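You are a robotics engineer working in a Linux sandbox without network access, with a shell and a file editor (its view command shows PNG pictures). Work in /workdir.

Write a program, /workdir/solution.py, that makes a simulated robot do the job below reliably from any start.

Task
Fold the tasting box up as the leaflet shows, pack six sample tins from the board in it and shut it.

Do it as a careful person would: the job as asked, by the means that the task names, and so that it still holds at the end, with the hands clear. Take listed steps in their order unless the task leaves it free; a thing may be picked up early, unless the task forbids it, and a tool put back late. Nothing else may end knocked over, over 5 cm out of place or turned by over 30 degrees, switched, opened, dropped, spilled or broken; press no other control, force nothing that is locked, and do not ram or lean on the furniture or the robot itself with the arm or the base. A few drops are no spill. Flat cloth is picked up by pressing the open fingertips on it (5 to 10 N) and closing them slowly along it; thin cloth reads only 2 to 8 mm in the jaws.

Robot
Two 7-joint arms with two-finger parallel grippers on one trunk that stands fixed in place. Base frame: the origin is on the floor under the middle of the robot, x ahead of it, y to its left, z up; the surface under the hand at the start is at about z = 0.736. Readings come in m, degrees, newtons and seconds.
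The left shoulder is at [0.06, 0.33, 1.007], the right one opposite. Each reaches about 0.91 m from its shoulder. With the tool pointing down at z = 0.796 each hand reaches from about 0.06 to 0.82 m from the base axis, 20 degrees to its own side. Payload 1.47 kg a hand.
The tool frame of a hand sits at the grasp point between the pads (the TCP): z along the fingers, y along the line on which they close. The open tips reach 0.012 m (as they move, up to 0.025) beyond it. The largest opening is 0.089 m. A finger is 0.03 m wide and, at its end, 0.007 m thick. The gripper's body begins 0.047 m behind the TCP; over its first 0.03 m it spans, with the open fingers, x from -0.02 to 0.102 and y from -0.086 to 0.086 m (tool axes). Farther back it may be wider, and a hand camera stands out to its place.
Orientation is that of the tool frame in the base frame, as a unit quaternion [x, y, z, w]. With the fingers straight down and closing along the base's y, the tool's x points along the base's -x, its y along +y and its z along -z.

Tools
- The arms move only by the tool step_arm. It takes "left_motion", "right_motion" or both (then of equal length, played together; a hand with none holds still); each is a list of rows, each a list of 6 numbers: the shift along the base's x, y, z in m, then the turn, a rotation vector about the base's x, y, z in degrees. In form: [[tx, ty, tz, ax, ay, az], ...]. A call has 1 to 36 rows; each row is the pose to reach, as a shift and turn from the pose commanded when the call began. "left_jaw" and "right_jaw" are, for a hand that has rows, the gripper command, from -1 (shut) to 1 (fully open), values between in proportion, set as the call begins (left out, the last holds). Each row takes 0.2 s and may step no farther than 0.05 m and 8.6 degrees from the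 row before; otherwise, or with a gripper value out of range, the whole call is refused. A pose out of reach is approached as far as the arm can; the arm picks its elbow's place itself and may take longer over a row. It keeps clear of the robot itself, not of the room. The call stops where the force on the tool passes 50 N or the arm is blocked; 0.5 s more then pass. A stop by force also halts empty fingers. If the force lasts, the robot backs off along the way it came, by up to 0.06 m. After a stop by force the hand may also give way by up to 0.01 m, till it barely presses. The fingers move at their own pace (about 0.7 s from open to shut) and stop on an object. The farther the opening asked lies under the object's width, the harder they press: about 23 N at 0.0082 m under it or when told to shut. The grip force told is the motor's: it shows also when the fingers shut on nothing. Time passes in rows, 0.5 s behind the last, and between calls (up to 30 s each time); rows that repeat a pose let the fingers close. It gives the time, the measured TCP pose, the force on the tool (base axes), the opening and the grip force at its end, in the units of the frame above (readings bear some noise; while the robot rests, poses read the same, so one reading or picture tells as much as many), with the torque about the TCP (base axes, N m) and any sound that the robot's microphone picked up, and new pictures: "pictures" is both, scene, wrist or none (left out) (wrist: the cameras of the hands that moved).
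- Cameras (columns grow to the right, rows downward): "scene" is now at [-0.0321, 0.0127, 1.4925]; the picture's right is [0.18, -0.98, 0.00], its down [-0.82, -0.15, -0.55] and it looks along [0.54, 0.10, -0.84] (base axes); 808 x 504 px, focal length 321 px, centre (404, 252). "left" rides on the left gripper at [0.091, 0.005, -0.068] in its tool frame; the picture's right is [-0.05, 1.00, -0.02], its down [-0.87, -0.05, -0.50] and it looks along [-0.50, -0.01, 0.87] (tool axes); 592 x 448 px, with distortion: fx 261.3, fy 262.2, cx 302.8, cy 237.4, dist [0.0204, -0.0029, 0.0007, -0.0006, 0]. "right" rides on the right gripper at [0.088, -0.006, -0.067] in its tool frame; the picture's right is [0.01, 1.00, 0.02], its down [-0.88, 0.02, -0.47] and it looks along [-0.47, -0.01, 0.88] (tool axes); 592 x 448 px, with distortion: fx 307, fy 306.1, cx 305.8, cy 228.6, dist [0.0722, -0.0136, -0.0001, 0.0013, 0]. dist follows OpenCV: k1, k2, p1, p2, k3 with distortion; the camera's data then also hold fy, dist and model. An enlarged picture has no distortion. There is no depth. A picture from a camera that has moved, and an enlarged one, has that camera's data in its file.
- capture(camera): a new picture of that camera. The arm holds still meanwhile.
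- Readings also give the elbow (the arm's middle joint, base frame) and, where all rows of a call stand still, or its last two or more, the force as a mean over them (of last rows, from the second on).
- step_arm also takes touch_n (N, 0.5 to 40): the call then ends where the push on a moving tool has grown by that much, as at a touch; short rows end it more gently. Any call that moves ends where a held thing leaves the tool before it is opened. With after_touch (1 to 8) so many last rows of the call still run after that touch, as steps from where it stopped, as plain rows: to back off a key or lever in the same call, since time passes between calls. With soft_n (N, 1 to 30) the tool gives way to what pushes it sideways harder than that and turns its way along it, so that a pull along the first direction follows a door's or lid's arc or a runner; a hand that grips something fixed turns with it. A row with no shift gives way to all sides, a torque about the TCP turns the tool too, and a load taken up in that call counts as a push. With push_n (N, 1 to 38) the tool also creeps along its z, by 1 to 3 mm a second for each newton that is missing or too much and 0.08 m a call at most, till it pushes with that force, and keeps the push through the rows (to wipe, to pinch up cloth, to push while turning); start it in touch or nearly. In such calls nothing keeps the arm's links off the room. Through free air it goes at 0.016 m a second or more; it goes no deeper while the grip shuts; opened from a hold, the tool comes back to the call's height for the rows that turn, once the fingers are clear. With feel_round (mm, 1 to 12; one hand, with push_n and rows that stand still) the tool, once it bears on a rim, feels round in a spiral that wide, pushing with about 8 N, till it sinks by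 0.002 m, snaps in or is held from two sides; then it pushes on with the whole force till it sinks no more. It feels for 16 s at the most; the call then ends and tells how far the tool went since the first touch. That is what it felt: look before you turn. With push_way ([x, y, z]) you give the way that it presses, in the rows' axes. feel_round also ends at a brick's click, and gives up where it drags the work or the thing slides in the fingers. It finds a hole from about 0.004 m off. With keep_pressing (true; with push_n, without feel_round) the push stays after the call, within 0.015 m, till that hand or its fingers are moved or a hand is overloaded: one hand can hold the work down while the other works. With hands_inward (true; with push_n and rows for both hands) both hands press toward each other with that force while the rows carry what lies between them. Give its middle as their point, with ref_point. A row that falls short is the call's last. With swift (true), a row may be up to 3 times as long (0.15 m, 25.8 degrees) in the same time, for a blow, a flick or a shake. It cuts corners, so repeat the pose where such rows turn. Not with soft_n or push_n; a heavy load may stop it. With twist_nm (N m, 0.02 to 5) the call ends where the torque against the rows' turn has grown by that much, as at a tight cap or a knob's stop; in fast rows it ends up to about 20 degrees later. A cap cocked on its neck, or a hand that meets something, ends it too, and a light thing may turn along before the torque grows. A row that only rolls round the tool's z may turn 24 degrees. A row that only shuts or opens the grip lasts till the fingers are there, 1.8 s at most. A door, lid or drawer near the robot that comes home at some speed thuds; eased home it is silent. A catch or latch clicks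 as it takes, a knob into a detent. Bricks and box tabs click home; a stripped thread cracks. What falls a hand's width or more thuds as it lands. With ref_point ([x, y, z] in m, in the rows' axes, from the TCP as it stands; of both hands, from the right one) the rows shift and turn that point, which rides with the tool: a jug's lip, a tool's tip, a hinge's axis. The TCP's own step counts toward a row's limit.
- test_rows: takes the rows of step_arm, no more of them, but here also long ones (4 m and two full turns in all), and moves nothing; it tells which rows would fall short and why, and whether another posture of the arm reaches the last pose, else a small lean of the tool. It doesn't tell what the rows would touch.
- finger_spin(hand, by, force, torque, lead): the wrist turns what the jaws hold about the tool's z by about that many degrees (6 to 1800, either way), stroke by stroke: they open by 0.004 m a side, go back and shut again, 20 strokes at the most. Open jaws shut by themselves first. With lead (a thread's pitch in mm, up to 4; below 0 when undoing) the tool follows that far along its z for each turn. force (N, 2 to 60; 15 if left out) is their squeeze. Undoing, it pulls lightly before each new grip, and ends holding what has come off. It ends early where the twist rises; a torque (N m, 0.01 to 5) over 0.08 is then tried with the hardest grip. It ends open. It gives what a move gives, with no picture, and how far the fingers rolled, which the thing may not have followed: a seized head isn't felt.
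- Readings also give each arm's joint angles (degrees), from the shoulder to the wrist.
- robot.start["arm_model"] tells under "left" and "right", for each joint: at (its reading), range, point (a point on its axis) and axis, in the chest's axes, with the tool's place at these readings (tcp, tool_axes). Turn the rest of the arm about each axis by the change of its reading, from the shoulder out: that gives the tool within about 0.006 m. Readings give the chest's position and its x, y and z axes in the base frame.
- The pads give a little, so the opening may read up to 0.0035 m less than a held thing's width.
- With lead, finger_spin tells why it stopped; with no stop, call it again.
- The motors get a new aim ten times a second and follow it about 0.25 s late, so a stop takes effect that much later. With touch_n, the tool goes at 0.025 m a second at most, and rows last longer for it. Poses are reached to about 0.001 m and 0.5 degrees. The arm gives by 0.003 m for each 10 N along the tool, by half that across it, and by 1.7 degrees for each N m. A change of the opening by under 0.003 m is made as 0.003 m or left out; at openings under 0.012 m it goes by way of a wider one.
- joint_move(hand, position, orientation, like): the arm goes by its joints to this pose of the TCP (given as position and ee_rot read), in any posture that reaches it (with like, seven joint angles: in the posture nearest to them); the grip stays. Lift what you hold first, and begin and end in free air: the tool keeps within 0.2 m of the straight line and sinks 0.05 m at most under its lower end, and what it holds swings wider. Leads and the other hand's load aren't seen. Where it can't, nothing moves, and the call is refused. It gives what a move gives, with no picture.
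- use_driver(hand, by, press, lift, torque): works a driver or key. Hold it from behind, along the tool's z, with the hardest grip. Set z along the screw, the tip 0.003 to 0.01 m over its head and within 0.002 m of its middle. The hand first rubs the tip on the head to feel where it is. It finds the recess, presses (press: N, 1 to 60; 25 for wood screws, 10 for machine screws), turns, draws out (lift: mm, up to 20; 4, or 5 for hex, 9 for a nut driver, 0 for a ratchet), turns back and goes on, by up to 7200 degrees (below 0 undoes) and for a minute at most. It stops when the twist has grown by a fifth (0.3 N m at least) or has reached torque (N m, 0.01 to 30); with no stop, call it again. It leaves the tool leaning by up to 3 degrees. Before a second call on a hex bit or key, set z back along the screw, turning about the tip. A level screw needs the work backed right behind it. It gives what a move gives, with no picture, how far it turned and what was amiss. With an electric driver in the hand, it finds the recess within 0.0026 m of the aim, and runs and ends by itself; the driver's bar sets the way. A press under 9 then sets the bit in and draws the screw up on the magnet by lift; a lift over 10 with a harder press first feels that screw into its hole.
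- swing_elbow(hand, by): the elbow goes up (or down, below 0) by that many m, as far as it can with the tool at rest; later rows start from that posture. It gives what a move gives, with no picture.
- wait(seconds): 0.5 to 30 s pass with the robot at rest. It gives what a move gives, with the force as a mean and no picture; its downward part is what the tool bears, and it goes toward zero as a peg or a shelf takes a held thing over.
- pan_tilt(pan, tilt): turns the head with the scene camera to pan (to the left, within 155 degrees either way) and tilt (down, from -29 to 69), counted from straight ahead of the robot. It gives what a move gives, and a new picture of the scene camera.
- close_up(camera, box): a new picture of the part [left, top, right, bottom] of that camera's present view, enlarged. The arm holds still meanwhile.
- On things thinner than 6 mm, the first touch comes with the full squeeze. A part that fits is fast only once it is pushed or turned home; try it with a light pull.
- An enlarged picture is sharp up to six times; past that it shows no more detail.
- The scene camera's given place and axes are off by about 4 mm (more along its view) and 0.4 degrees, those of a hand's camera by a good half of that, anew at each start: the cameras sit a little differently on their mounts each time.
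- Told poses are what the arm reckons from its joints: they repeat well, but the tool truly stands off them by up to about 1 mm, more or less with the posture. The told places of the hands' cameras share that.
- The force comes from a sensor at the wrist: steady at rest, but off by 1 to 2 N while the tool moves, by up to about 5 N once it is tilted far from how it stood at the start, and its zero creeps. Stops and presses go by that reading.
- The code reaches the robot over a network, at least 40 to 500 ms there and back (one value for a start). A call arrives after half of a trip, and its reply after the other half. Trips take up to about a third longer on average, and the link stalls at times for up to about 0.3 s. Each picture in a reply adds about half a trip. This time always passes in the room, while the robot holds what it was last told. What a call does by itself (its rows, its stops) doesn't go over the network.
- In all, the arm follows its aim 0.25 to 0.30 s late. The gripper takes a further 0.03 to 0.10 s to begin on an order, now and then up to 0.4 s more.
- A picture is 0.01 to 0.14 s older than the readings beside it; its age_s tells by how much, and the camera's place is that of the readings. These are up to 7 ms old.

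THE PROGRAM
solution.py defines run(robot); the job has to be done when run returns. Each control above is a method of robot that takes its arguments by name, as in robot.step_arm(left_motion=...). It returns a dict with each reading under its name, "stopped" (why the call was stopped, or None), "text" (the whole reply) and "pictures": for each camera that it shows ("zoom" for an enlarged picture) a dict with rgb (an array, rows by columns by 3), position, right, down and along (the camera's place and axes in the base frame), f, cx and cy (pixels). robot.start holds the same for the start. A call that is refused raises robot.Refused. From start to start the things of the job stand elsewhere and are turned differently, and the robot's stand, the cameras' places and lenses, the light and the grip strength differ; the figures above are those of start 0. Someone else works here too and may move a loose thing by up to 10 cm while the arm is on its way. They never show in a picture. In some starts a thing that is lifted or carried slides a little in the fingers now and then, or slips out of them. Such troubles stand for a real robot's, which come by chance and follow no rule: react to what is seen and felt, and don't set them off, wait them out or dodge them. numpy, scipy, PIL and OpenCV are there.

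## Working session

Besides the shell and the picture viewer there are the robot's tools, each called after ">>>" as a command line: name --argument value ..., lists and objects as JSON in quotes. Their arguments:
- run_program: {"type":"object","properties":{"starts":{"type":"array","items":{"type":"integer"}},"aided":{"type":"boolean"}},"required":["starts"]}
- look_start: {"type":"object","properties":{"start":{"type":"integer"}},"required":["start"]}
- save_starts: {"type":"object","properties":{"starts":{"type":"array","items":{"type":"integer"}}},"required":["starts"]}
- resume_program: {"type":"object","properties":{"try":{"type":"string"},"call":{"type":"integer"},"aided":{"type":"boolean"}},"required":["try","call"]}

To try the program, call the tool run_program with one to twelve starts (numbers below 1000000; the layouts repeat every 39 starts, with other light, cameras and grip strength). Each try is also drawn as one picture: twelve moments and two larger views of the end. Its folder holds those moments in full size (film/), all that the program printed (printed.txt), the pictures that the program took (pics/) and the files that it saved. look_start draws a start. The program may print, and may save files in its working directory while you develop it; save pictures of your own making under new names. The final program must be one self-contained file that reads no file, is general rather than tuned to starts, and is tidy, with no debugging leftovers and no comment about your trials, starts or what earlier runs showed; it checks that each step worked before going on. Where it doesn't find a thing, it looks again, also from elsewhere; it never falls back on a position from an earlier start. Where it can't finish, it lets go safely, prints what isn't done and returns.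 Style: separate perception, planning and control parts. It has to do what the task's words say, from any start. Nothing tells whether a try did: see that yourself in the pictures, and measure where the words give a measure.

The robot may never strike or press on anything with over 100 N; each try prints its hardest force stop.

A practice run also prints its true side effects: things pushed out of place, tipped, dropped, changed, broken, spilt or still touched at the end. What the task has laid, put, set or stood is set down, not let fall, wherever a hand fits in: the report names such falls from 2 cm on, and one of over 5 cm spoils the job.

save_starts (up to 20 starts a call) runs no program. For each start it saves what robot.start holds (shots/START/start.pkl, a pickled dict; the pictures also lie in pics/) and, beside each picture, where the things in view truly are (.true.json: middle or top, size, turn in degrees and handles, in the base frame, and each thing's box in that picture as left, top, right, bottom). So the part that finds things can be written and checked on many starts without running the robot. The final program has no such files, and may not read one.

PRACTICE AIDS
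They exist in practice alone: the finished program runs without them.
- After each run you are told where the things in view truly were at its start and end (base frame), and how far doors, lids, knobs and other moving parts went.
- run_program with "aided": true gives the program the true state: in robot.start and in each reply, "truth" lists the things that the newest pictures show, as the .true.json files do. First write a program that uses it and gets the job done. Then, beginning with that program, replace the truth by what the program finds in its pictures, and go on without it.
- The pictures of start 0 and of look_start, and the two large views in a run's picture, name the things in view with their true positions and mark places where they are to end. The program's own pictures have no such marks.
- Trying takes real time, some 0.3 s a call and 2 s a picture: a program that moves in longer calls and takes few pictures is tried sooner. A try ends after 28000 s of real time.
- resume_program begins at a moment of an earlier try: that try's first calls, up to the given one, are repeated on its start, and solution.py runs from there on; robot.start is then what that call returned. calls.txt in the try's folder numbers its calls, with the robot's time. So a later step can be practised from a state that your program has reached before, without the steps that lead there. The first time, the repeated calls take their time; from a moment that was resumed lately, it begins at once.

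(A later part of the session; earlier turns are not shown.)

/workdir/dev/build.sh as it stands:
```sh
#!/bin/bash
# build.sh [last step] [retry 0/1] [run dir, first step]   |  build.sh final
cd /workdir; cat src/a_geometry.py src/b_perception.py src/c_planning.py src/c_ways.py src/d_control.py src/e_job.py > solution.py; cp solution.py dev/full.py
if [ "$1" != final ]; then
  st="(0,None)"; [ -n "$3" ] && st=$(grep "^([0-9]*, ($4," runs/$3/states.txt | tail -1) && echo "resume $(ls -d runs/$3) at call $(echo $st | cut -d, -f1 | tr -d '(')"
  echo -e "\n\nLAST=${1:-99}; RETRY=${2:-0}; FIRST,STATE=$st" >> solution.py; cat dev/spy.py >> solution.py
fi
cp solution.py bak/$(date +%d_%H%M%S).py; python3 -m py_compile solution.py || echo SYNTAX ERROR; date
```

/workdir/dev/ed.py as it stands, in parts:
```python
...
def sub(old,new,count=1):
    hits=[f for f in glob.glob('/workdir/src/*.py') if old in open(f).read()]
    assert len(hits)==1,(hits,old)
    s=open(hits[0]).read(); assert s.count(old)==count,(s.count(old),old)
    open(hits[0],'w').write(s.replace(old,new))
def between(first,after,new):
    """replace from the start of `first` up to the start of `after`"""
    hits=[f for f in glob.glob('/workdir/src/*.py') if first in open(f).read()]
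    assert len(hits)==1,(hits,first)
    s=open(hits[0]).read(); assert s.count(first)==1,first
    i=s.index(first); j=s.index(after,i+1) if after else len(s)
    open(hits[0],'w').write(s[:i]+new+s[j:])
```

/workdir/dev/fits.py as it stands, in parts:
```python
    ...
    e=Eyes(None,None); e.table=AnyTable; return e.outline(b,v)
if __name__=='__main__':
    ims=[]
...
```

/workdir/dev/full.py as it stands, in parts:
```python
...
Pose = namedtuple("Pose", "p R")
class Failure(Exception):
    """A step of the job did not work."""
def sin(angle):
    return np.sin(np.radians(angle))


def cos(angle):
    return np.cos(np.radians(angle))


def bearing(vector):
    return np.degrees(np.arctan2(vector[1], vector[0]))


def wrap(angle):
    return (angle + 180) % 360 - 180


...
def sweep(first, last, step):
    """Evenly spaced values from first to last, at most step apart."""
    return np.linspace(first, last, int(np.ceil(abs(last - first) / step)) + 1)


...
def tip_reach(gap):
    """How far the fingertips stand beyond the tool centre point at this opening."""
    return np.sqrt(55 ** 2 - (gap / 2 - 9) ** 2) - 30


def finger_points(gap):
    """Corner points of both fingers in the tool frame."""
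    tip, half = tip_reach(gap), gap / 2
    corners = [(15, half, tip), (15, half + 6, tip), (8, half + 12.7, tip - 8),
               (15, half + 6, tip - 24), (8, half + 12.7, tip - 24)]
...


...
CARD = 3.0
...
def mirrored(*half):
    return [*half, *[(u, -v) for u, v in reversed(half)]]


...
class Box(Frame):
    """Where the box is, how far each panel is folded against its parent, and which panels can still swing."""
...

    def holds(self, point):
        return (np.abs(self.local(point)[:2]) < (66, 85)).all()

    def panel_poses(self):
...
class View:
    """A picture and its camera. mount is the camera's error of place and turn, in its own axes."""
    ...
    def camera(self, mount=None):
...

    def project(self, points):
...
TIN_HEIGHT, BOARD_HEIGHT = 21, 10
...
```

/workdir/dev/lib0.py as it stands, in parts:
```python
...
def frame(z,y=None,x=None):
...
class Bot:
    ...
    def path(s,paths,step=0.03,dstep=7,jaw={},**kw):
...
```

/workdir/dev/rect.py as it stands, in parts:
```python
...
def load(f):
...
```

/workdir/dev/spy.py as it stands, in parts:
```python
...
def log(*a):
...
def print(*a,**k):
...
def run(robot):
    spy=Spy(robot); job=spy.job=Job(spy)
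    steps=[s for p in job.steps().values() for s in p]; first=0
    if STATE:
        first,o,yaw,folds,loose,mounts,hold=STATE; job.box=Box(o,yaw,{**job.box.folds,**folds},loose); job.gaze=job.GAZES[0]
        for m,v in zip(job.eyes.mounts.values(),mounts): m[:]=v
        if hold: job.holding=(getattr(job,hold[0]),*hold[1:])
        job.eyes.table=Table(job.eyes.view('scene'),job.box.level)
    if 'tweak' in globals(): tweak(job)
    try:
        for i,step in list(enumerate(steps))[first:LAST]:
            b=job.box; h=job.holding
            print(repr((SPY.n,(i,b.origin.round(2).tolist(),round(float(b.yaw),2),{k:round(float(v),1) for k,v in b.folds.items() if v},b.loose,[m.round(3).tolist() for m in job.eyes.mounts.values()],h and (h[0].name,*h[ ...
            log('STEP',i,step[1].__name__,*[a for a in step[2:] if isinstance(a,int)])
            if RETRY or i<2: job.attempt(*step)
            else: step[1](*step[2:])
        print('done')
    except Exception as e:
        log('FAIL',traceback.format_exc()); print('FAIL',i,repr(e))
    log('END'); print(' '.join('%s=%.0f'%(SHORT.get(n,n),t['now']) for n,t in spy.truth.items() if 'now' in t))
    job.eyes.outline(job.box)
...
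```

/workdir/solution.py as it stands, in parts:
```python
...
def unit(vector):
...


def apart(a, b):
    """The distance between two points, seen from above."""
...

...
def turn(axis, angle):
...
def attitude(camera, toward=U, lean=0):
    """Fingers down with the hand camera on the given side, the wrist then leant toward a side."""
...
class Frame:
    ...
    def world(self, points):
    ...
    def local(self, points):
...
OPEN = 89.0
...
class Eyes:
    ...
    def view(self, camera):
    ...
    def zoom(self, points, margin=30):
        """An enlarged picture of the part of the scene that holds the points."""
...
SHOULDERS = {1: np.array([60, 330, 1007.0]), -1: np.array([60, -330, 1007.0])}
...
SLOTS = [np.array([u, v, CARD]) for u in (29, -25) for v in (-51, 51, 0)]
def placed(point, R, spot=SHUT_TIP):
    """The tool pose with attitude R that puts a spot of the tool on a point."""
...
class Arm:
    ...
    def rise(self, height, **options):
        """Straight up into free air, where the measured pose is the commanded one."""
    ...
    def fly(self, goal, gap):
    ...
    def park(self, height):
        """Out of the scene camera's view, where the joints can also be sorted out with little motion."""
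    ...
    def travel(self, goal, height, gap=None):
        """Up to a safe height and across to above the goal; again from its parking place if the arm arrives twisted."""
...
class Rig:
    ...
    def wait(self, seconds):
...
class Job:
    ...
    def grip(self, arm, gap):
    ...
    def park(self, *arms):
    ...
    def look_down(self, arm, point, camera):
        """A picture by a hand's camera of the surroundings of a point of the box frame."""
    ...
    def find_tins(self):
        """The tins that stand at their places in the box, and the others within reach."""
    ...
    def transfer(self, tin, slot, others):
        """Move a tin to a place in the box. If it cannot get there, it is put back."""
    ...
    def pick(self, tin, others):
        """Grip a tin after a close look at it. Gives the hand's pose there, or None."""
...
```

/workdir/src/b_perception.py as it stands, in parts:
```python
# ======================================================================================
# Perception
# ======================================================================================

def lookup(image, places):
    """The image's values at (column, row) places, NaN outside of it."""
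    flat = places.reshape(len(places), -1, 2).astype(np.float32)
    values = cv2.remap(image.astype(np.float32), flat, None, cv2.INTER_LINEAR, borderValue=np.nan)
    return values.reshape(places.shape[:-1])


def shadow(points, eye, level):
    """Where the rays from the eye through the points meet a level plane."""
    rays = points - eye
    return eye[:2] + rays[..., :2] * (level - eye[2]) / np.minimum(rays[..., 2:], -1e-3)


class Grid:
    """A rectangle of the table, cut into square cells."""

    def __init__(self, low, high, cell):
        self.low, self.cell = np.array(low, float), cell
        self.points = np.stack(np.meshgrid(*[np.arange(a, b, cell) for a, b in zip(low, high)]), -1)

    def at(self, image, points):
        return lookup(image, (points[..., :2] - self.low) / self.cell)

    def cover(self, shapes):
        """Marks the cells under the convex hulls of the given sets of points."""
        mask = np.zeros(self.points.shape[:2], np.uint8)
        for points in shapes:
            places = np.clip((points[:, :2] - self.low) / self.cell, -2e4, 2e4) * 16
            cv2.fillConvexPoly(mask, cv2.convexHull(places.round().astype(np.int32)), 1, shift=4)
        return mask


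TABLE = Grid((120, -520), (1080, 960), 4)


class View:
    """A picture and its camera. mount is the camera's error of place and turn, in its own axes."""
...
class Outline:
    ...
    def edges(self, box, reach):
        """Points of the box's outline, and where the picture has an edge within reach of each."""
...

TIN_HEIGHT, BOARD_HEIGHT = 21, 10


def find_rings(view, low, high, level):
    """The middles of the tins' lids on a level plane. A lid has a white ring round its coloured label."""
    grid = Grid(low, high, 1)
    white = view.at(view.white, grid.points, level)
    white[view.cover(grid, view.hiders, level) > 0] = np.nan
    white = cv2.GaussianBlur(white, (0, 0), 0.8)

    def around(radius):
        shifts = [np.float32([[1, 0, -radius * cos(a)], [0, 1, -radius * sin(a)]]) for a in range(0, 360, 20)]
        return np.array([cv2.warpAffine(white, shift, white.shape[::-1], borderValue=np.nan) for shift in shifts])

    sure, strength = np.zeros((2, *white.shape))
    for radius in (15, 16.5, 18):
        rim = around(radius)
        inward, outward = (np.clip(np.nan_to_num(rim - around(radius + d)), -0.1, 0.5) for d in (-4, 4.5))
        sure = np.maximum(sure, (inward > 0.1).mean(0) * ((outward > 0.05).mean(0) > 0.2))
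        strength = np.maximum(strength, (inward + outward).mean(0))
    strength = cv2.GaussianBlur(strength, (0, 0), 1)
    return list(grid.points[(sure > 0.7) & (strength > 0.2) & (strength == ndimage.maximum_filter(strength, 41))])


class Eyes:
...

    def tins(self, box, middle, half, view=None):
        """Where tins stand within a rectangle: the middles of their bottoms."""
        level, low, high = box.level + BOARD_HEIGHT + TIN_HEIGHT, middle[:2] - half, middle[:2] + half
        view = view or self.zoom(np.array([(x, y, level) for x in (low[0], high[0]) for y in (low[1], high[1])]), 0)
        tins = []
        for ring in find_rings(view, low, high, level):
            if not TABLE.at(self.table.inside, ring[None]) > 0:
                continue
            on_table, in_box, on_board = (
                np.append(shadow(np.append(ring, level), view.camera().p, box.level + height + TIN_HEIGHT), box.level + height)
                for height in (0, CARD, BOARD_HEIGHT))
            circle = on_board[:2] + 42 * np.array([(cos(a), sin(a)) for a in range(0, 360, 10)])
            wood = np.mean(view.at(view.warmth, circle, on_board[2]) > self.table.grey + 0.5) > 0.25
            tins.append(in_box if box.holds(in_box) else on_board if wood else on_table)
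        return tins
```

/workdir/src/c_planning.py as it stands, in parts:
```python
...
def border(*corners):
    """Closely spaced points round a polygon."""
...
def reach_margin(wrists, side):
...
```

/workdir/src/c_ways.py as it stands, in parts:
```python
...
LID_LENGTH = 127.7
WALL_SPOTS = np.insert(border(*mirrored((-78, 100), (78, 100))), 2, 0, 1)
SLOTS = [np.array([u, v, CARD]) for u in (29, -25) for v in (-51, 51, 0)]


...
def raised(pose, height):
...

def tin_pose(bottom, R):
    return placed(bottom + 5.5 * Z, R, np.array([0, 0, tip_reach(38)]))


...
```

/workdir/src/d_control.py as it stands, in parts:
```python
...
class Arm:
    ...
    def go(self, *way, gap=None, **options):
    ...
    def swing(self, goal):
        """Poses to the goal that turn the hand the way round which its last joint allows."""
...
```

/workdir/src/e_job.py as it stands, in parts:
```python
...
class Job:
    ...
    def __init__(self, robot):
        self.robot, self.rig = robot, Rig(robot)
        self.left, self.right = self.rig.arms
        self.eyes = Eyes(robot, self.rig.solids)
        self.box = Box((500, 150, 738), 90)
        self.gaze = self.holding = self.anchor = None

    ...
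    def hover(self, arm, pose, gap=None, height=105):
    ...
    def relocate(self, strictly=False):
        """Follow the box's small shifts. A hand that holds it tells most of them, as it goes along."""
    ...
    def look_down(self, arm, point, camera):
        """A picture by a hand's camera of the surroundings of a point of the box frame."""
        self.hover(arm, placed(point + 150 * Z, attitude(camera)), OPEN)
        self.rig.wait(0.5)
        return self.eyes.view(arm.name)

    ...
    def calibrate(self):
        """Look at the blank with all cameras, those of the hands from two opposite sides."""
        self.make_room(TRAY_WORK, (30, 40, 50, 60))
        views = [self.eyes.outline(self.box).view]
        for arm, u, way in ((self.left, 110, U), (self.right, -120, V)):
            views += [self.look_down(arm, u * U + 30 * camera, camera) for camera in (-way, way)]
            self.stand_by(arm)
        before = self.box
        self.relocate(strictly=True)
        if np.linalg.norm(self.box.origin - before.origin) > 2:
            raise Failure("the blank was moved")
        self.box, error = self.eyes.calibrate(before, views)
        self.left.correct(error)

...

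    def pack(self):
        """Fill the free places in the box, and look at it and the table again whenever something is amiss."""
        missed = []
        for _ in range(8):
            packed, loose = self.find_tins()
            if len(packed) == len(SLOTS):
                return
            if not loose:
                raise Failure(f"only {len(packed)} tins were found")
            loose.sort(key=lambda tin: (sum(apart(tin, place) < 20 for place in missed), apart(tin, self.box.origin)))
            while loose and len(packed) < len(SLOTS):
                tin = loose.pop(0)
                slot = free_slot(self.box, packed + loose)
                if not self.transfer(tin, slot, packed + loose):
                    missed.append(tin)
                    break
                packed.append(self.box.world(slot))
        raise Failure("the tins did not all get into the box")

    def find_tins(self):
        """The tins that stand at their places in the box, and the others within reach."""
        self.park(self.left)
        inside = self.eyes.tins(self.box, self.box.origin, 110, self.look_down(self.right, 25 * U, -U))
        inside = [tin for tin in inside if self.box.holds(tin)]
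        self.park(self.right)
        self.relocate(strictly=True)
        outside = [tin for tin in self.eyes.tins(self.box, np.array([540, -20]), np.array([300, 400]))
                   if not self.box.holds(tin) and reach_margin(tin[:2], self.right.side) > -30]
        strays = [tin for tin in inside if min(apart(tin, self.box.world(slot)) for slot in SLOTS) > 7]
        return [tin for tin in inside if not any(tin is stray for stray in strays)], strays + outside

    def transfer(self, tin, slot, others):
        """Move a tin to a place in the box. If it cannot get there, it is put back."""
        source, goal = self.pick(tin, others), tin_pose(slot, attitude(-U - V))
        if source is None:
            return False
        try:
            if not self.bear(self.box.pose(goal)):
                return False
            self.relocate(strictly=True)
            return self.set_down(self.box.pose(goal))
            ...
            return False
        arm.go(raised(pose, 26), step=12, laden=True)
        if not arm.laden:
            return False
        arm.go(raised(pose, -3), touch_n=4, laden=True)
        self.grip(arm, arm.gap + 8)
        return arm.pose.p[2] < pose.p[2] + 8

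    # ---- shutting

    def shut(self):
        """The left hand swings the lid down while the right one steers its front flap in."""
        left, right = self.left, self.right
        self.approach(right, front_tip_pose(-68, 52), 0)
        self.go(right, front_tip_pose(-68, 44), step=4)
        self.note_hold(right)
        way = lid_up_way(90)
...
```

View /workdir/view/a.png

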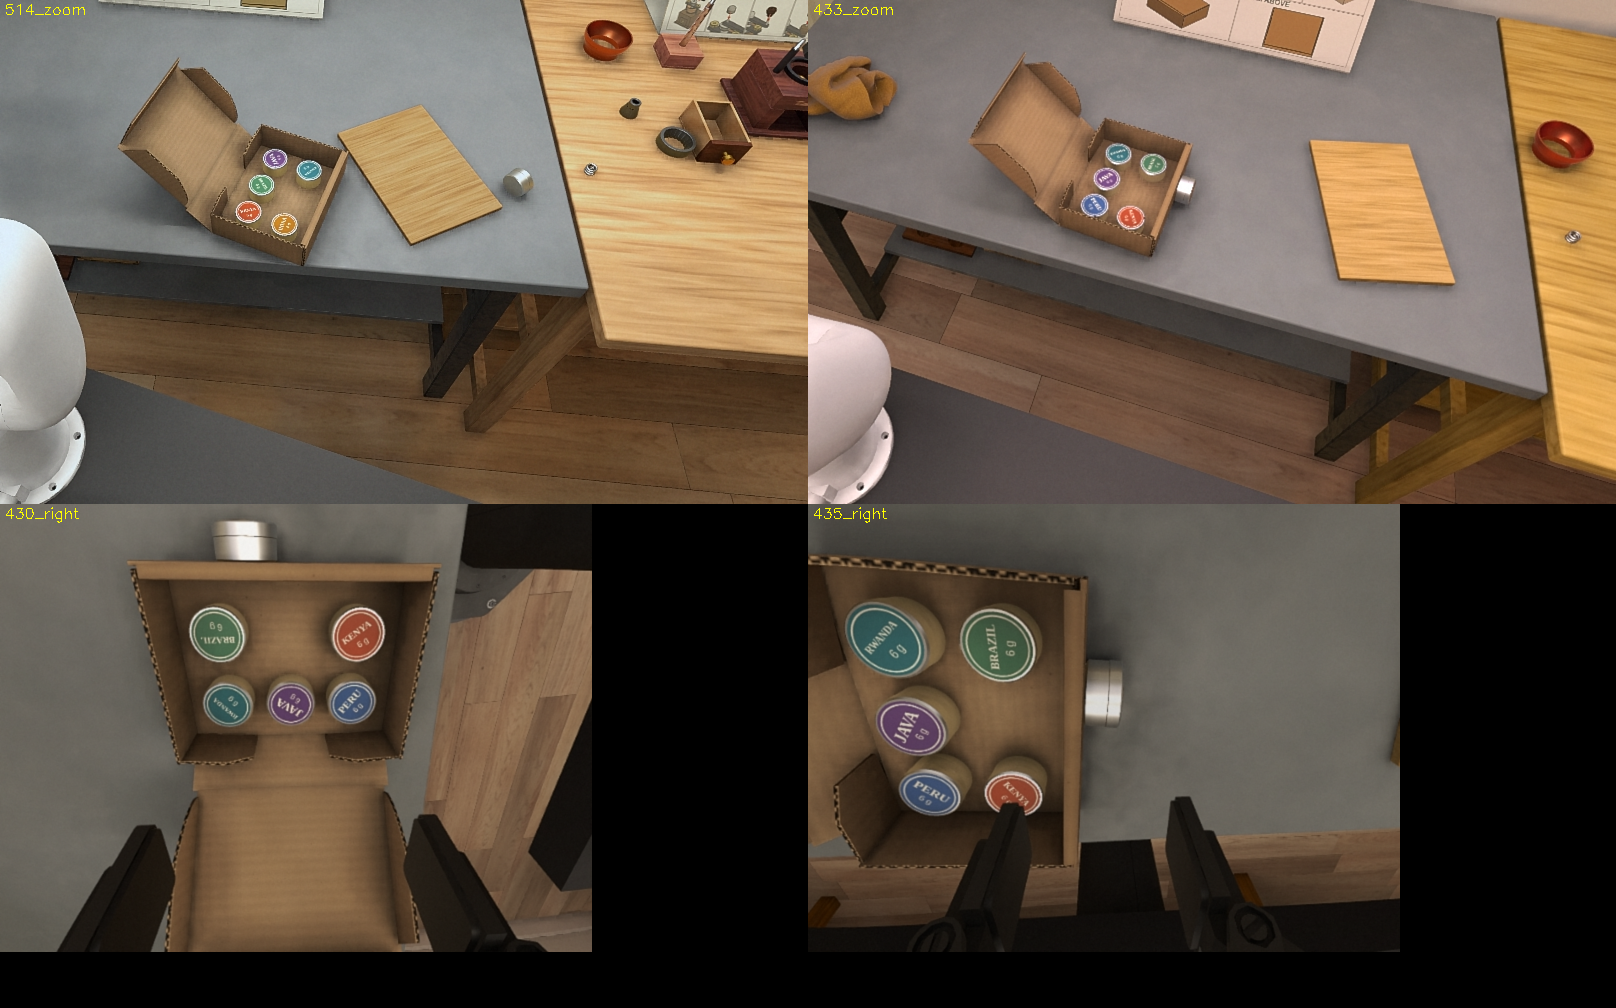

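```bash
cd /workdir && python3 - <<'E'
import json
for s in range(6):
    T={tuple(t['centre']):t for c in ('scene','left','right') for t in json.load(open(f'shots/{s}/pics/000_{c}.true.json'))['things'] if t['name']=='sample tin'}
    print([t['size'] for t in T.values()])
print(list(T.values())[0])
E
sed -i "s/        job.eyes.table=Table(job.eyes.view('scene'),job.box.level)/&; job.eyes.play=2.5; job.left.correct(np.array(ERR))/; s/first,o,yaw,folds,loose,mounts,hold=STATE;/first,o,yaw,folds,loose,mounts,hold,ERR=(*STATE,[0,0,0.])[:8];/; s/h and (h\[0\].name,\*h\[1:\]))))/h and (h[0].name,*h[1:]),job.left.error.round(2).tolist())))/" dev/spy.py
cat > dev/drop.py <<'E'

def tweak(job):
    rng=np.random.default_rng(int(job.box.origin[0]*100)); arm=job.right; recs=[]
    def tins_now(r): return [t for t in r['truth'] if t['name']=='sample tin']
    last={}
    orig=SPY._take
    def take(r):
        if r.get('pictures'): last['r']=r
        return orig(r)
    SPY._take=take
    packed,loose=job.find_tins()
    loose.sort(key=lambda t:apart(t,job.box.origin))
    for k in range(len(loose)):
        tin=loose[k]
        if k<2:
            job.transfer(tin,SLOTS[k*3],loose[k+1:]); continue
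        src=job.pick(tin,loose[k+1:])
        if src is None: continue
        goal=job.box.world((rng.uniform(-40,20),rng.uniform(-50,50),0)) if k%2 else tin+(job.box.world((-95,0,0))-tin)*rng.uniform(0.3,1)
        arm.rise(job.box.level+100)
        R=job.box.R@attitude(turn(Z,rng.uniform(-30,30))@U)
        R=turn(np.cross(Z,-R[:,0]),rng.uniform(45,75))@R
        arm.fly(placed(np.append(goal[:2],job.box.level+(80 if k%2 else 62)),R),None)
        job.grip(arm,60); job.rig.wait(2); arm.rise(job.box.level+200)
        recs.append(dict(kind='drop',goal=goal))
    inside=job.look_down(arm,25*U,-U); T=tins_now(last['r'])
    recs=[dict(kind='box',pic=inside.picture,truth=T)]
    job.park(arm)
    z=job.eyes.zoom(np.array([(x,y,job.box.level+31) for x in (240,840) for y in (-420,380)]),0); T2=tins_now(last['r'])
    recs.append(dict(kind='scene',pic=z.picture,truth=T2,hiders=z.hiders))
    T={tuple(np.round(t['centre'],2)):t for t in T+T2}.values()
    for t in T:
        print(job.box.local(np.array(t['centre'])*1000),t['tilt'],t['yaw'],t['size'])
        if t['tilt']<3 and t['centre'][2]*1000<job.box.level+24: continue
        c=np.array(t['centre'])*1000+(*rng.uniform(-10,10,2),0); c[2]=job.box.level
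        away=unit((c-SHOULDERS[-1])*(1,1,0)); pics=[]
        for a in (-120,0,120):
            d=turn(Z,a)@away
            arm.travel(placed(c+20*d+110*Z,attitude(d)),job.box.level+130,OPEN); job.rig.wait(0.5)
            pics.append(job.eyes.view('right').picture)
        recs.append(dict(kind='close',pics=pics,at=c,truth=min(tins_now(last['r'])+[t],key=lambda s:apart(np.array(s['centre'])*1000,c))))
    pickle.dump(dict(recs=recs,mounts=job.eyes.mounts,box=(job.box.origin,job.box.yaw,job.box.folds,job.box.loose),table=job.eyes.table.view.picture),open('drops.pkl','wb'))
    raise SystemExit
E
dev/build.sh 99 0 068_start0 16; cat dev/drop.py >> solution.py
```

```text
[[0.035, 0.035, 0.021], [0.035, 0.035, 0.021], [0.035, 0.035, 0.021], [0.035, 0.035, 0.021], [0.035, 0.035, 0.021], [0.035, 0.035, 0.021]]
[[0.035, 0.035, 0.02], [0.035, 0.035, 0.02], [0.035, 0.035, 0.02], [0.035, 0.035, 0.02], [0.035, 0.035, 0.02], [0.035, 0.035, 0.02]]
[[0.036, 0.036, 0.022], [0.036, 0.036, 0.022], [0.036, 0.036, 0.022], [0.036, 0.036, 0.022], [0.036, 0.036, 0.022], [0.036, 0.036, 0.022]]
[[0.036, 0.036, 0.022], [0.036, 0.036, 0.022], [0.036, 0.036, 0.022], [0.036, 0.036, 0.022], [0.036, 0.036, 0.022], [0.036, 0.036, 0.022]]
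[[0.035, 0.035, 0.019], [0.035, 0.035, 0.019], [0.035, 0.035, 0.019], [0.035, 0.035, 0.019], [0.035, 0.035, 0.019], [0.035, 0.035, 0.019]]
[[0.037, 0.037, 0.022], [0.037, 0.037, 0.022], [0.037, 0.037, 0.022], [0.037, 0.037, 0.022], [0.037, 0.037, 0.022], [0.037, 0.037, 0.022]]
{'name': 'sample tin', 'centre': [0.447, -0.179, 0.758], 'size': [0.037, 0.037, 0.022], 'yaw': -130.0, 'tilt': 0, 'foot_top_z': [0.747, 0.769], 'box': [475, 139, 519, 176]}
resume runs/068_start0 at call 307
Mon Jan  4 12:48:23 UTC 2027
```

>>> resume_program --try "068_start0" --call 307 --aided true

```text
start 0: the program ran to its end; ended at 684 s after 90 calls; force stops 0; side effects: taster tin3 was dropped, not set down; taster tin4 was dropped, not set down; sample tin was let fall 6 cm into its place; sample tin was let fall 6 cm into its place; sample tin was let fall 5 cm into its place; picture: runs/069_start0/film.png
truly, at the start (base frame, m): tasting box middle [0.488, 0.217, 0.738], turned -104.0 degrees; sample tin middle [0.476, -0.179, 0.757], turned -33.0 degrees; tasting box inside top [0.49, 0.217, 0.739], turned -104.0 degrees; sample tin middle [0.411, -0.06, 0.757], turned -138.0 degrees; sample tin middle [0.551, -0.178, 0.757], turned -73.0 degrees; sample tin middle [0.408, -0.14, 0.757], turned 45.0 degrees; sample tin middle [0.555, -0.107, 0.757], turned -127.0 degrees; sample tin middle [0.465, -0.077, 0.757], turned -89.0 degrees; tasting box right side middle [0.461, 0.11, 0.738], turned to 0.0 degrees (shut 90.0, open 0.0); board middle [0.478, -0.122, 0.741], turned -93.0 degrees; tasting box right front ear middle [0.369, 0.133, 0.738], turned to -0.0 degrees (shut 90.0, open 0.0); tasting box front wall middle [0.397, 0.24, 0.738], turned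 to -0.0 degrees (shut 90.0, open 0.0); tasting box wall top middle [0.371, 0.247, 0.738], turned to -0.0 degrees (shut 90.0, open 0.0); tasting box inner wall middle [0.345, 0.253, 0.738], turned to 0.0 degrees (shut 90.0, open 0.0); tasting box right back ear middle [0.551, 0.088, 0.738], turned to 0.0 degrees (shut 90.0, open 0.0); tasting box back wall middle [0.578, 0.195, 0.738], turned to -0.0 degrees (shut 90.0, open 0.0)
truly, at the end (base frame, m): tasting box middle [0.486, 0.134, 0.738], turned -5.0 degrees; sample tin middle [0.54, 0.158, 0.75], turned -147.0 degrees; tasting box inside top [0.486, 0.135, 0.739], turned -5.0 degrees; sample tin middle [0.452, -0.105, 0.757], turned -89.0 degrees; sample tin middle [0.468, 0.145, 0.75], turned 2.0 degrees; sample tin middle [0.488, 0.203, 0.758], turned -152.0 degrees; sample tin middle [0.519, 0.023, 0.747], turned -102.0 degrees; sample tin middle [0.408, -0.14, 0.757], turned 45.0 degrees; tasting box wall top middle [0.481, 0.068, 0.786], turned to 84.9 degrees (shut 90.0, open 0.0); tasting box front wall middle [0.48, 0.064, 0.762], turned to 89.4 degrees (shut 90.0, open 0.0); tasting box inner wall middle [0.481, 0.072, 0.763], turned to 94.2 degrees (shut 90.0, open 0.0); tasting box right front ear middle [0.538, 0.063, 0.762], turned to 89.6 degrees (shut 90.0, open 0.0); tasting box left front ear middle [0.424, 0.073, 0.762], turned to 89.6 degrees (shut 90.0, open 0.0); tasting box right side middle [0.573, 0.126, 0.762], turned to 89.5 degrees (shut 90.0, open 0.0); tasting box left side middle [0.4, 0.141, 0.762], turned to 89.8 degrees (shut 90.0, open 0.0); board middle [0.478, -0.122, 0.741], turned -93.0 degrees
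truly, parts that move: tasting box right side turns from 90 (shut) to 0 (open) degrees: 0 at the start, -0.1 to 159.7 on the way, 89.5 at the end; tasting box right front ear turns from 90 (shut) to 0 (open) degrees: -0 at the start, -74.5 to 91.9 on the way, 89.6 at the end; tasting box front wall turns from 90 (shut) to 0 (open) degrees: -0 at the start, -0 to 90.6 on the way, 89.4 at the end; tasting box wall top turns from 90 (shut) to 0 (open) degrees: -0 at the start, -0.1 to 97.4 on the way, 84.9 at the end; tasting box inner wall turns from 90 (shut) to 0 (open) degrees: 0 at the start, 0 to 108.9 on the way, 94.2 at the end; tasting box right back ear turns from 90 (shut) to 0 (open) degrees: 0 at the start, -74.5 to 86 on the way, 85.9 at the end; tasting box back wall turns from 90 (shut) to 0 (open) degrees: -0 at the start, -0.1 to 43.5 on the way, 43 at the end; tasting box left side turns from 90 (shut) to 0 (open) degrees: 0 at the start, 0 to 160 on the way, 89.8 at the end
[ 29.8 -53.7  13.9] 0 -147.0 [0.035, 0.035, 0.021]
[-239.5   12.7   20.9] 0 -89.0 [0.035, 0.035, 0.021]
[11.  17.1 13.9] 0 2.0 [0.035, 0.035, 0.021]
[70.4  1.8 21.9] 144 -152.0 [0.035, 0.035, 0.021]
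[-106.5  -43.7   10.9] 180 -102.0 [0.035, 0.035, 0.021]
[-277.9   53.8   20.9] 0 45.0 [0.035, 0.035, 0.021]
```

```bash
cd /workdir && cat > dev/cyl.py <<'E'
import sys,glob,pickle,re,os,time
sys.path.insert(0,'dev')
from full import *
import rect
np.set_printoptions(suppress=True,precision=2,linewidth=170)
TIN_RADIUS=18.5
class TinSearch:
    def __init__(self, views):
        self.views, self.random = views, np.random.default_rng(0)
    @staticmethod
    def edge_field(view, blur):
        image = cv2.GaussianBlur(np.log(view.picture["rgb"] + np.float32(20)), (0, 0), 0.9)
        down, right = np.gradient(image, axis=(0, 1))
        doubled = ((right + 1j * down) ** 2).mean(2)
        size = ndimage.gaussian_filter(np.abs(doubled), blur)
        return np.pad(ndimage.gaussian_filter(doubled, blur) / (size + EPS ** 2), 1)
    @staticmethod
    def lines(view, tins):
        middle, axis = tins[:, None, :3], tins[:, None, 3:]
        size = np.linalg.norm(axis, axis=2, keepdims=True)
        sight = view.camera().p - middle
        facing = (axis * sight).sum(2, keepdims=True) / size / np.linalg.norm(sight, axis=2, keepdims=True)
        side = np.cross(axis, sight)
        side *= size / np.linalg.norm(side, axis=2, keepdims=True)
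        front = np.cross(side, axis) / size
        def line(angles, heights, radius=TIN_RADIUS):
            angles = np.array(angles)[:, None]
            return middle + radius * (cos(angles) * side + sin(angles) * front) + TIN_HEIGHT / 2 * heights * axis
        wall, near, along = np.clip(2*np.sqrt(1 - facing ** 2),0,1), np.sign(facing), np.linspace(-1, 1, 4)[:, None]
        return [(line(range(0, 361, 20), near), 1, 0), (line(range(0, 181, 20), -near), wall, 0), (line([0], along), wall, 0), (line([180], along), wall, 0),
                (line(range(20, 161, 20), SEAM), wall, 0.3), (line(range(0, 361, 30), 1, 0.78 * TIN_RADIUS), facing > 0.25, 0.3)]
    def scores(self, tins, fields):
        total = 0
        for view, field in zip(self.views, fields):
            for points, weight, doubt in self.lines(view, tins):
                places = view.project(points) @ (1, 1j)
                way, spot = np.diff(places), (places[:, 1:] + places[:, :-1]) / 2 + (1.5 + 1.5j)
                found = field[np.clip(spot.imag.astype(int), 0, len(field) - 1), np.clip(spot.real.astype(int), 0, field.shape[1] - 1)]
                total += np.ravel(weight) * (-(found * way.conj() / way).real - doubt).sum(1)
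        return total / 33 / len(self.views)
    def best(self, tins):
        for blur, spread in ((2.5, 0), (2.5, 2), (1.8, 1.4), (1.3, 1), (1, 0.6), (1, 0.3)):
            fields = [self.edge_field(view, blur*BL) for view in self.views]
            if spread:
                tins = np.vstack([tins, np.repeat(tins, 20, 0) + spread * self.random.normal(0, [1] * 3 + [0.06] * 3, (20 * len(tins), 6))])
                size = np.linalg.norm(tins[:, 3:], axis=1, keepdims=True)
                tins[:, 3:] *= np.clip(size, 0.93, 1.08) / size
            scores = np.concatenate([self.scores(part, fields) for part in np.array_split(tins, len(tins) // 5000 + 1)])
            order = np.argsort(-scores)[:300]
            tins, scores = tins[order], scores[order]
        return tins, scores
EPS,SEAM,BL=0.02,0.35,1
def draw(view,tin,im=None):
    im=view.picture['rgb'][...,::-1].copy() if im is None else im
    c=view.project(tin[:3]).astype(int); h=int(38*view.picture['f']/np.linalg.norm(view.camera().p-tin[:3])); k=130/h
    crop=cv2.warpAffine(im,np.float32([[k,0,130-k*c[0]],[0,k,130-k*c[1]]]),(260,260),flags=cv2.INTER_CUBIC)
    for pts,w,_ in TinSearch.lines(view,tin[None]):
        if np.ravel(w)[0]>0.2:
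            for p in (view.project(pts[0])-c)*k+130: cv2.circle(crop,tuple(p.astype(int).tolist()),1,(0,0,255),-1)
    return crop
if __name__=='__main__':
    rows=[]
    for f in sorted(glob.glob('runs/*/drops.pkl')):
        D=pickle.load(open(f,'rb')); box=Box(*D['box'])
        for r in D['recs']:
            if r['kind']!='close': continue
            views=[View(p,D['mounts']['right']) for p in r['pics']]; S=TinSearch(views); t0=time.time()
            n=100000; ax=S.random.normal(size=(n,3)); ax/=np.linalg.norm(ax,axis=1,keepdims=True)
            T,sc=S.best(np.hstack([r['at']+S.random.uniform((-22,-22,9),(22,22,42),(n,3)),ax]))
            t=T[0]; print(f[5:-10],'%.2f'%sc[0],t[:3]-np.array(r['truth']['centre'])*1000,'tilt %.0f/%d'%(np.degrees(np.arccos(unit(t[3:])[2])),r['truth']['tilt']),'size %.2f'%np.linalg.norm(t[3:]),'%.1fs'%(time.time()-t0))
            rows.append(np.hstack([draw(v,t) for v in views]))
    if len(rows)%2: rows.append(rows[-1]*0)
    cv2.imwrite('view/a.png',np.vstack([np.hstack(rows[i:i+2]) for i in range(0,len(rows),2)]))
E
python3 dev/cyl.py
```

```text
069_start0 0.85 [ 0.95 -0.32 -1.36] tilt 148/144 size 0.93 2.1s
069_start0 0.99 [ 0.22 -0.05  3.25] tilt 5/180 size 0.93 2.2s
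```

View /workdir/view/a.png

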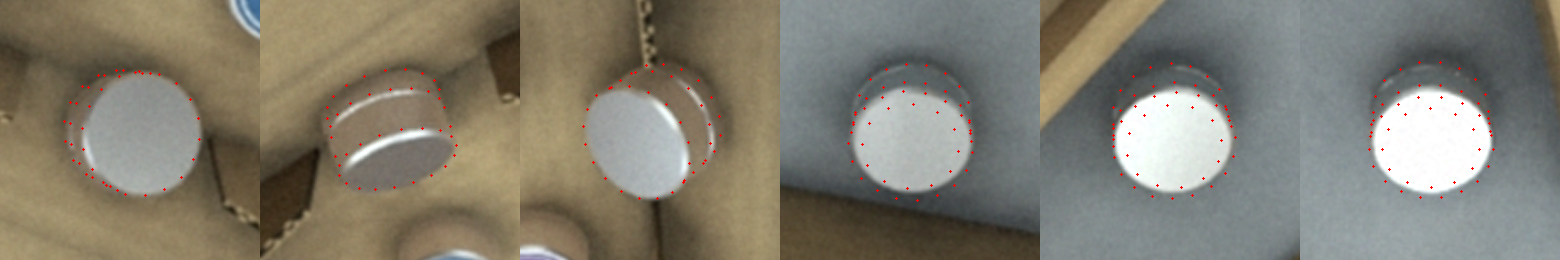

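```bash
cd /workdir && cat dev/ed.py && python3 - <<'E'
import sys
sys.path.insert(0,'dev'); from ed import *
sub('''    def holds(self, point):
        return (np.abs(self.local(point)[:2]) < (66, 85)).all()
''','''    def beyond_walls(self, points):
        """How far points lie outside the line of the walls, seen from above; negative inside the box."""
        return (np.abs(self.local(points)[..., :2]) - (66, 86.5)).max(-1)

    def holds(self, point):
        return self.beyond_walls(point) < 0
''')
sub('''TIN_HEIGHT, BOARD_HEIGHT = 21, 10
''','''TIN_RADIUS, TIN_HEIGHT, BOARD_HEIGHT = 18.5, 21, 10
TIN_AREA = np.array([(240, -420), (840, 380)])
''')
sub('''    return list(grid.points[(sure > 0.7) & (strength > 0.2) & (strength == ndimage.maximum_filter(strength, 41))])

''','''    peaks, rings = (sure > 0.7) & (strength > 0.2) & (strength == ndimage.maximum_filter(strength, 21)), []
    for ring in grid.points[peaks][np.argsort(-strength[peaks])]:
        if all(apart(ring, other) > 31 for other in rings):
            rings.append(ring)
    return rings


class TinFit:
    """Finds a tin in any attitude by its edges. A guess is a row: the middle, then the axis toward the label."""

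    def __init__(self, views, known):
        self.views, self.known, self.random = views, known, np.random.default_rng(0)

    @staticmethod
    def edge_field(view, blur):
        """For each pixel a complex number: its angle is twice that of the slope, its size the edge's clearness."""
        down, right = np.gradient(cv2.GaussianBlur(np.log(view.picture["rgb"] + np.float32(20)), (0, 0), 0.9), axis=(0, 1))
        slope = ((right + 1j * down) ** 2).mean(2)
        slope /= np.sqrt(np.abs(slope)) + 1e-6
        size = ndimage.maximum_filter(ndimage.gaussian_filter(np.abs(slope), blur), 5)
        return np.pad(ndimage.gaussian_filter(slope, blur) / (size + 0.012), 1)

    @staticmethod
    def arcs(view, guesses):
        """How squarely each guess's label faces the camera, and a function that draws lines on the guesses."""
        middle, axis = guesses[:, None, :3], guesses[:, None, 3:]
        size, sight = np.linalg.norm(axis, axis=2, keepdims=True), view.camera().p - middle
        side = np.cross(axis, sight)
        side *= size / np.linalg.norm(side, axis=2, keepdims=True)
        front = np.cross(side, axis) / size

        def arc(angles, height, radius=1.0):
            angles = np.array(angles)[:, None]
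            return view.project(middle + TIN_RADIUS * radius * (cos(angles) * side + sin(angles) * front)
                                + TIN_HEIGHT / 2 * height * axis)

        return (axis * sight).sum(2, keepdims=True) / size / np.linalg.norm(sight, axis=2, keepdims=True), arc

    @staticmethod
    def support(field, places):
        """How well the picture's edges run along each line of places, from -1 to 1."""
        way = np.diff(places @ (1, 1j))
        column, row = np.clip((places[:, 1:] + places[:, :-1]) / 2 + 1.5, 0, np.array(field.shape[::-1]) - 1).astype(int).T
        return -(field[row, column].T * way.conj() / (way + 1e-9)).real.mean(1)

    def scores(self, guesses, fields):
        total = 0
        for view, field in zip(self.views, fields):
            facing, arc = self.arcs(view, guesses)
            face, along = np.sign(facing), np.linspace(-1, 1, 4)[:, None]
            near, far, seam, *sides = (self.support(field, arc(*line)) for line in (
                (range(0, 361, 20), face), (range(0, 181, 20), -face), (range(20, 161, 20), 0.35), ([0], along), ([180], along)))
            wall = np.minimum(2 * np.sqrt(1 - facing.ravel() ** 2), 1)
            total += 0.55 * near + wall * (0.25 * far + 0.1 * sum(sides) + 0.15 * (seam - 0.3))
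        return total / len(self.views)

    def best(self, guesses):
        """Vary the better ones of the guesses, ever more finely. Gives the best score and its guess."""
        for blur, spread in ((2.5, 2), (2.5, 1.4), (1.8, 1), (1.3, 0.6), (1, 0.3), (1, 0)):
            for tin in self.known:
                guesses = guesses[np.linalg.norm((guesses[:, :3] - tin) * (1, 1, 1.7), axis=1) > 26]
            fields = [self.edge_field(view, blur) for view in self.views]
            scores = np.concatenate([self.scores(part, fields) for part in np.array_split(guesses, len(guesses) // 5000 + 1)])
            guesses = np.repeat(guesses[np.argsort(-scores)[:300]], 20, 0)
            guesses += self.random.normal(0, spread, guesses.shape) * (1, 1, 1, 0.06, 0.06, 0.06)
            size = np.linalg.norm(guesses[:, 3:], axis=1, keepdims=True)
            guesses[:, 3:] *= np.clip(size, 0.9, 1.08) / size
        return scores.max(), guesses[0]

    def spot(self, low, high, level, table):
        """The score and the rough place of what looks most like a tin at rest within a rectangle of the table."""
        places = Grid(low, high, 1.2).points.reshape(-1, 2)
        places = places[TABLE.at(table.inside, Grid(low, high, 1.2).points).ravel() > 5]
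        yaw, tilt = self.random.uniform(0, 360, len(places)), self.random.choice([90, 90, 90, 90, 90, 178], len(places))
        score, guess = self.best(np.column_stack([np.insert(places, 2, level + 20, 1),
                                                  cos(yaw) * sin(tilt), sin(yaw) * sin(tilt), cos(tilt)]))
        return score, guess[:3]

    def pose(self, place):
        """The middle and the axis of the tin near a place, or None."""
        count = 150000
        score, guess = self.best(np.hstack([place + self.random.uniform((-24, -24, -11), (24, 24, 22), (count, 3)),
                                            Rotation.random(count, 0).apply(Z)]))
        label = 0
        for view in self.views:
            facing, arc = self.arcs(view, guess[None])
            face, angles = np.sign(facing), range(0, 361, 10)
            white = np.array([lookup(view.white, arc(angles, face, radius))[0] for radius in sweep(0.55, 0.88, 0.03)])
            ringed = np.mean(white[5:].max(0) - white[:5].min(0) > 0.25)
            label += facing.item() * (ringed - 0.7 * self.support(self.edge_field(view, 1), arc(angles, face))[0])
        self.notes = score, label
        return (guess[:3], unit(guess[3:]) * np.sign(label)) if score > 0.3 else None

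''')
between('    def tins(self','# ====','''XX''') if False else None
s=open('src/b_perception.py').read(); i=s.index('    def tins(self')
s=s[:i]+'''    def tins(self, view, low, high, box):
        """The middles of the tins that stand upright within a rectangle."""
        level, tins = box.level + BOARD_HEIGHT + TIN_HEIGHT, []
        for ring in find_rings(view, low, high, level):
            on_table, in_box, on_board = (
                np.append(shadow(np.append(ring, level), view.camera().p, ground + TIN_HEIGHT), ground + TIN_HEIGHT / 2)
                for ground in box.level + np.array([0, CARD, BOARD_HEIGHT]))
            circle = on_board[:2] + 42 * np.array([(cos(a), sin(a)) for a in range(0, 360, 10)])
            wood = np.mean(view.at(view.warmth, circle, level - TIN_HEIGHT) > self.table.grey + 0.5) > 0.25
            if TABLE.at(self.table.inside, ring[None]) > 0 and abs(box.beyond_walls(in_box)) > 13:
                tins.append(in_box if box.holds(in_box) else on_board if wood else on_table)
        return tins


'''
open('src/b_perception.py','w').write(s)

sub('''WALL_SPOTS = np.insert(border(*mirrored((-78, 100), (78, 100))), 2, 0, 1)
SLOTS = [np.array([u, v, CARD]) for u in (29, -25) for v in (-51, 51, 0)]
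''','')
s=open('src/c_ways.py').read(); i=s.index('def tin_pose(')
s=s[:i]+'''# ======================================================================================
# Planning: the tins
# ======================================================================================

SLOTS = [np.array([u, v, CARD + TIN_HEIGHT / 2]) for u in (29, -25) for v in (-51, 51, 0)]
BY_WALL, BY_FACES = (tip_reach(38) - 5) * Z, (tip_reach(21) + 4) * Z


class Grasp(namedtuple("Grasp", "R spot gap")):
    """The hand's attitude in the room, the place of the tin's middle in the tool frame, and the opening before."""

    def at(self, middle):
        return placed(middle, self.R, self.spot)


def emptiest(places, tins, enough):
    """The first of the places that no tin is near."""
    return max(places, key=lambda place: min([enough] + [apart(tin, place) for tin in tins]))


def plan_grasp(middle, axis, others, box, table):
    """The grasp that leaves the hand most room. With the camera on the label's side, it can also right the tin."""
    on_board = middle[2] > box.level + 17 and not box.holds(middle)
    if abs(axis[2]) > 0.95:
        ways = [turn(Z, yaw) @ U for yaw in range(-90, 90, 10)]
        grasps = [Grasp(attitude(way, way, 25 if on_board and axis[2] < 0 else 0), BY_WALL, 56) for way in ways]
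    else:
        ways = [axis * (1, 1, 0), -axis * (1, 1, 0)]
        grasps = ([Grasp(attitude(way), BY_WALL + shift * U, 56) for way in ways for shift in (0, 8, -8)]
                  + [Grasp(attitude(np.cross(Z, way)), BY_FACES, 38) for way in ways if abs(axis[2]) < 0.4])

    def merit(grasp):
        p, R = grasp.at(middle)
        fingers, (u, v, z) = p + finger_points(grasp.gap) @ R.T, box.local(p + R @ (112, 0, -50))
        low = fingers[:, 2].min()
        room = [15, (box.beyond_walls(fingers) * np.sign(box.beyond_walls(middle))).min() - 4,
                reach_margin((p - 247 * R[:, 2])[:2], -1) + 35,
                max(abs(v) - 115, -90 - u, z - max(55, u - 50)),
                abs(wrap(bearing(R[:, 0]) - bearing(SHOULDERS[-1] - p))) - 10,
                *[apart(finger, tin) - TIN_RADIUS for finger in fingers for tin in others if tin[2] + TIN_HEIGHT / 2 > low]]
        if low < box.level + BOARD_HEIGHT and not box.holds(middle):
            room.append(TABLE.at(table.clear, fingers).min())
        return min(room) + 12 * (R[:, 0] @ axis > 0.3 and min(room) > 1) - 0.02 * abs(wrap(bearing(R[:, 0]) + 45))

    return max(grasps, key=merit)


def righting_pose(grasp, axis, place):
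    """Sets a fallen tin on a place of the box frame, leaning so far that it tips onto its bottom.

    Where the grasp does not allow that, the tin is laid so that the next one will.
    """
    held = axis @ grasp.R
    R = attitude(-V) if abs(held[1]) > 0.7 else attitude(U, -U, 50 if held[0] > 0.3 else 0)
    x, y, z = R @ held
    return placed(place + Z * (TIN_RADIUS * np.hypot(x, y) + TIN_HEIGHT / 2 * (abs(z) - 1)), R, grasp.spot)


'''
open('src/c_ways.py','w').write(s)

between('    def pack(self):','    # ---- shutting','''    def pack(self):
        """Fill the free places in the box, and look at it and the table again whenever something is amiss."""
        missed = []
        for _ in range(12):
            sights, slots = self.look_for_tins(), self.box.world(SLOTS)
            tins = [tin for tin in self.standing_tins(*sights) if sum(apart(tin, place) < 15 for place in missed) < 2]
            if sum(self.box.has_room_at(tin) for tin in tins) == len(SLOTS):
                return
            if len(tins) < len(SLOTS) and self.rescue(sights, tins):
                continue
            packed = [tin for tin in tins if min(apart(tin, slot) for slot in slots) < 7]
            loose = sorted((tin for tin in tins if min(apart(tin, slot) for slot in slots) >= 7), key=self.box.beyond_walls)
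            if not loose:
                raise Failure(f"only {len(packed)} tins were found")
            while loose and len(packed) < len(SLOTS):
                tin = loose.pop(0)
                slot = emptiest(slots, packed + loose, 42)
                if not self.transfer(tin, slot, packed + loose):
                    missed.append(tin)
                    break
                packed.append(slot)
        raise Failure("the tins did not all get into the box")

    def look_for_tins(self):
        """Pictures of the box from above and of the table, each with the rectangle to be searched in it."""
        self.park(self.left)
        above = self.look_down(self.right, 25 * U + 150 * Z, -U)
        self.park(self.right)
        self.relocate(strictly=True)
        corners = np.array([(x, y, self.box.level + 30) for x, y in product(*TIN_AREA.T)])
        return (above, self.box.origin[:2] - 150, self.box.origin[:2] + 150), (self.eyes.zoom(corners, 0), *TIN_AREA)

    def standing_tins(self, above, around):
        inside = [tin for tin in self.eyes.tins(*above, self.box) if self.box.holds(tin)]
        outside = [tin for tin in self.eyes.tins(*around, self.box)
                   if not self.box.holds(tin) and reach_margin(tin[:2], self.right.side) > -30]
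        self.stands = self.stands or sorted(outside, key=self.box.beyond_walls, reverse=True)
        return inside + outside

    def transfer(self, tin, slot, others):
        """Move an upright tin to a place in the box, after a close look at it."""
        grasp = plan_grasp(tin, Z, others, self.box, self.eyes.table)
        self.right.travel(grasp.at(tin), self.box.level + 115, grasp.gap)
        rings = find_rings(self.eyes.view(self.right.name), tin[:2] - 36, tin[:2] + 36, tin[2] + TIN_HEIGHT / 2)
        goal = placed(slot, self.box.R @ attitude(-U - V), grasp.spot)
        return bool(rings) and self.move_tin(grasp.at(np.append(rings[0], tin[2])), grasp.gap, goal, 88)

    def rescue(self, sights, standing):
        """Find a tin that has fallen over and stand it on the board. Tells whether there was one."""
        known = list(standing)
        for _ in range(3):
            _, place = max((TinFit([view], known).spot(low, high, self.box.level, self.eyes.table) for view, low, high in sights),
                           key=lambda found: found[0])
            away = unit((place - SHOULDERS[-1]) * (1, 1, 0)) @ self.box.R
            views = [self.look_down(self.right, self.box.local(place) + 20 * camera + 95 * Z, camera)
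                     for camera in (turn(Z, yaw) @ away for yaw in (-120, 0, 120))]
            found = TinFit(views, standing).pose(place)
            if found and self.stands:
                middle, axis = found
                grasp = plan_grasp(middle, axis, standing, self.box, self.eyes.table)
                goal = righting_pose(grasp, axis, self.box.local(emptiest(self.stands, standing, 70)))
                self.right.travel(grasp.at(middle), self.box.level + 115, grasp.gap)
                self.move_tin(grasp.at(middle), grasp.gap, self.box.pose(goal), 110)
                return True
            known.append(place)
        return False

    def move_tin(self, source, gap, goal, height):
        """Grip the tin below the hand, carry it at this height and set it down. If it cannot get there, it is put back."""
        arm = self.right
        if not arm.go(raised(source, 50), raised(source, 26), step=12) and not arm.go(source, touch_n=8):
            self.grip(arm, 0)
        if not arm.laden:
            self.grip(arm, gap)
            return False
        try:
            if not self.bear(goal, height):
                return False
            self.relocate(strictly=True)
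            return self.set_down(goal)
        finally:
            if self.bear(source, height):
                self.set_down(source)

    def bear(self, pose, height):
        """Carry the held tin to above a pose. Tells whether it is still held."""
        arm, above = self.right, Pose(np.append(pose.p[:2], self.box.level + height), pose.R)
        if arm.laden:
            arm.rise(above.p[2], laden=True)
        return arm.laden and not arm.go(*arm.swing(above), step=30, laden=True)

    def set_down(self, pose):
        arm = self.right
        arm.go(raised(pose, 26), step=12, laden=True)
        if not arm.laden:
            return False
        arm.go(raised(pose, -5), touch_n=4, laden=True)
        self.grip(arm, arm.gap + 8)
        return arm.pose.p[2] < pose.p[2] + 8

''')
sub('''        """A picture by a hand's camera of the surroundings of a point of the box frame."""
        self.hover(arm, placed(point + 150 * Z, attitude(camera)), OPEN)''','''        """A picture by a hand's camera, with the fingertips at a point of the box frame."""
        self.hover(arm, placed(point, attitude(camera)), OPEN)''')
sub("self.look_down(arm, u * U + 30 * camera, camera)","self.look_down(arm, u * U + 30 * camera + 150 * Z, camera)")
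sub("self.gaze = self.holding = self.anchor = None","self.gaze = self.holding = self.anchor = self.stands = None")
sub('''        return self.beyond_walls(point) < 0
''','''        return self.beyond_walls(point) < 0

    def has_room_at(self, point):
        """Whether a tin that stands there is inside and clear of the lid's flaps."""
        u, v, _ = self.local(point)
        return -33 < u < 46 and abs(v) < 59
''')
E
dev/build.sh 99 0 068_start0 16
```

```text
import glob
def sub(old,new,count=1):
    hits=[f for f in glob.glob('/workdir/src/*.py') if old in open(f).read()]
    assert len(hits)==1,(hits,old)
    s=open(hits[0]).read(); assert s.count(old)==count,(s.count(old),old)
    open(hits[0],'w').write(s.replace(old,new))
def between(first,after,new):
    """replace from the start of `first` up to the start of `after`"""
    hits=[f for f in glob.glob('/workdir/src/*.py') if first in open(f).read()]
    assert len(hits)==1,(hits,first)
    s=open(hits[0]).read(); assert s.count(first)==1,first
    i=s.index(first); j=s.index(after,i+1) if after else len(s)
    open(hits[0],'w').write(s[:i]+new+s[j:])
resume runs/068_start0 at call 307
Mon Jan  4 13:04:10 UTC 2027
```

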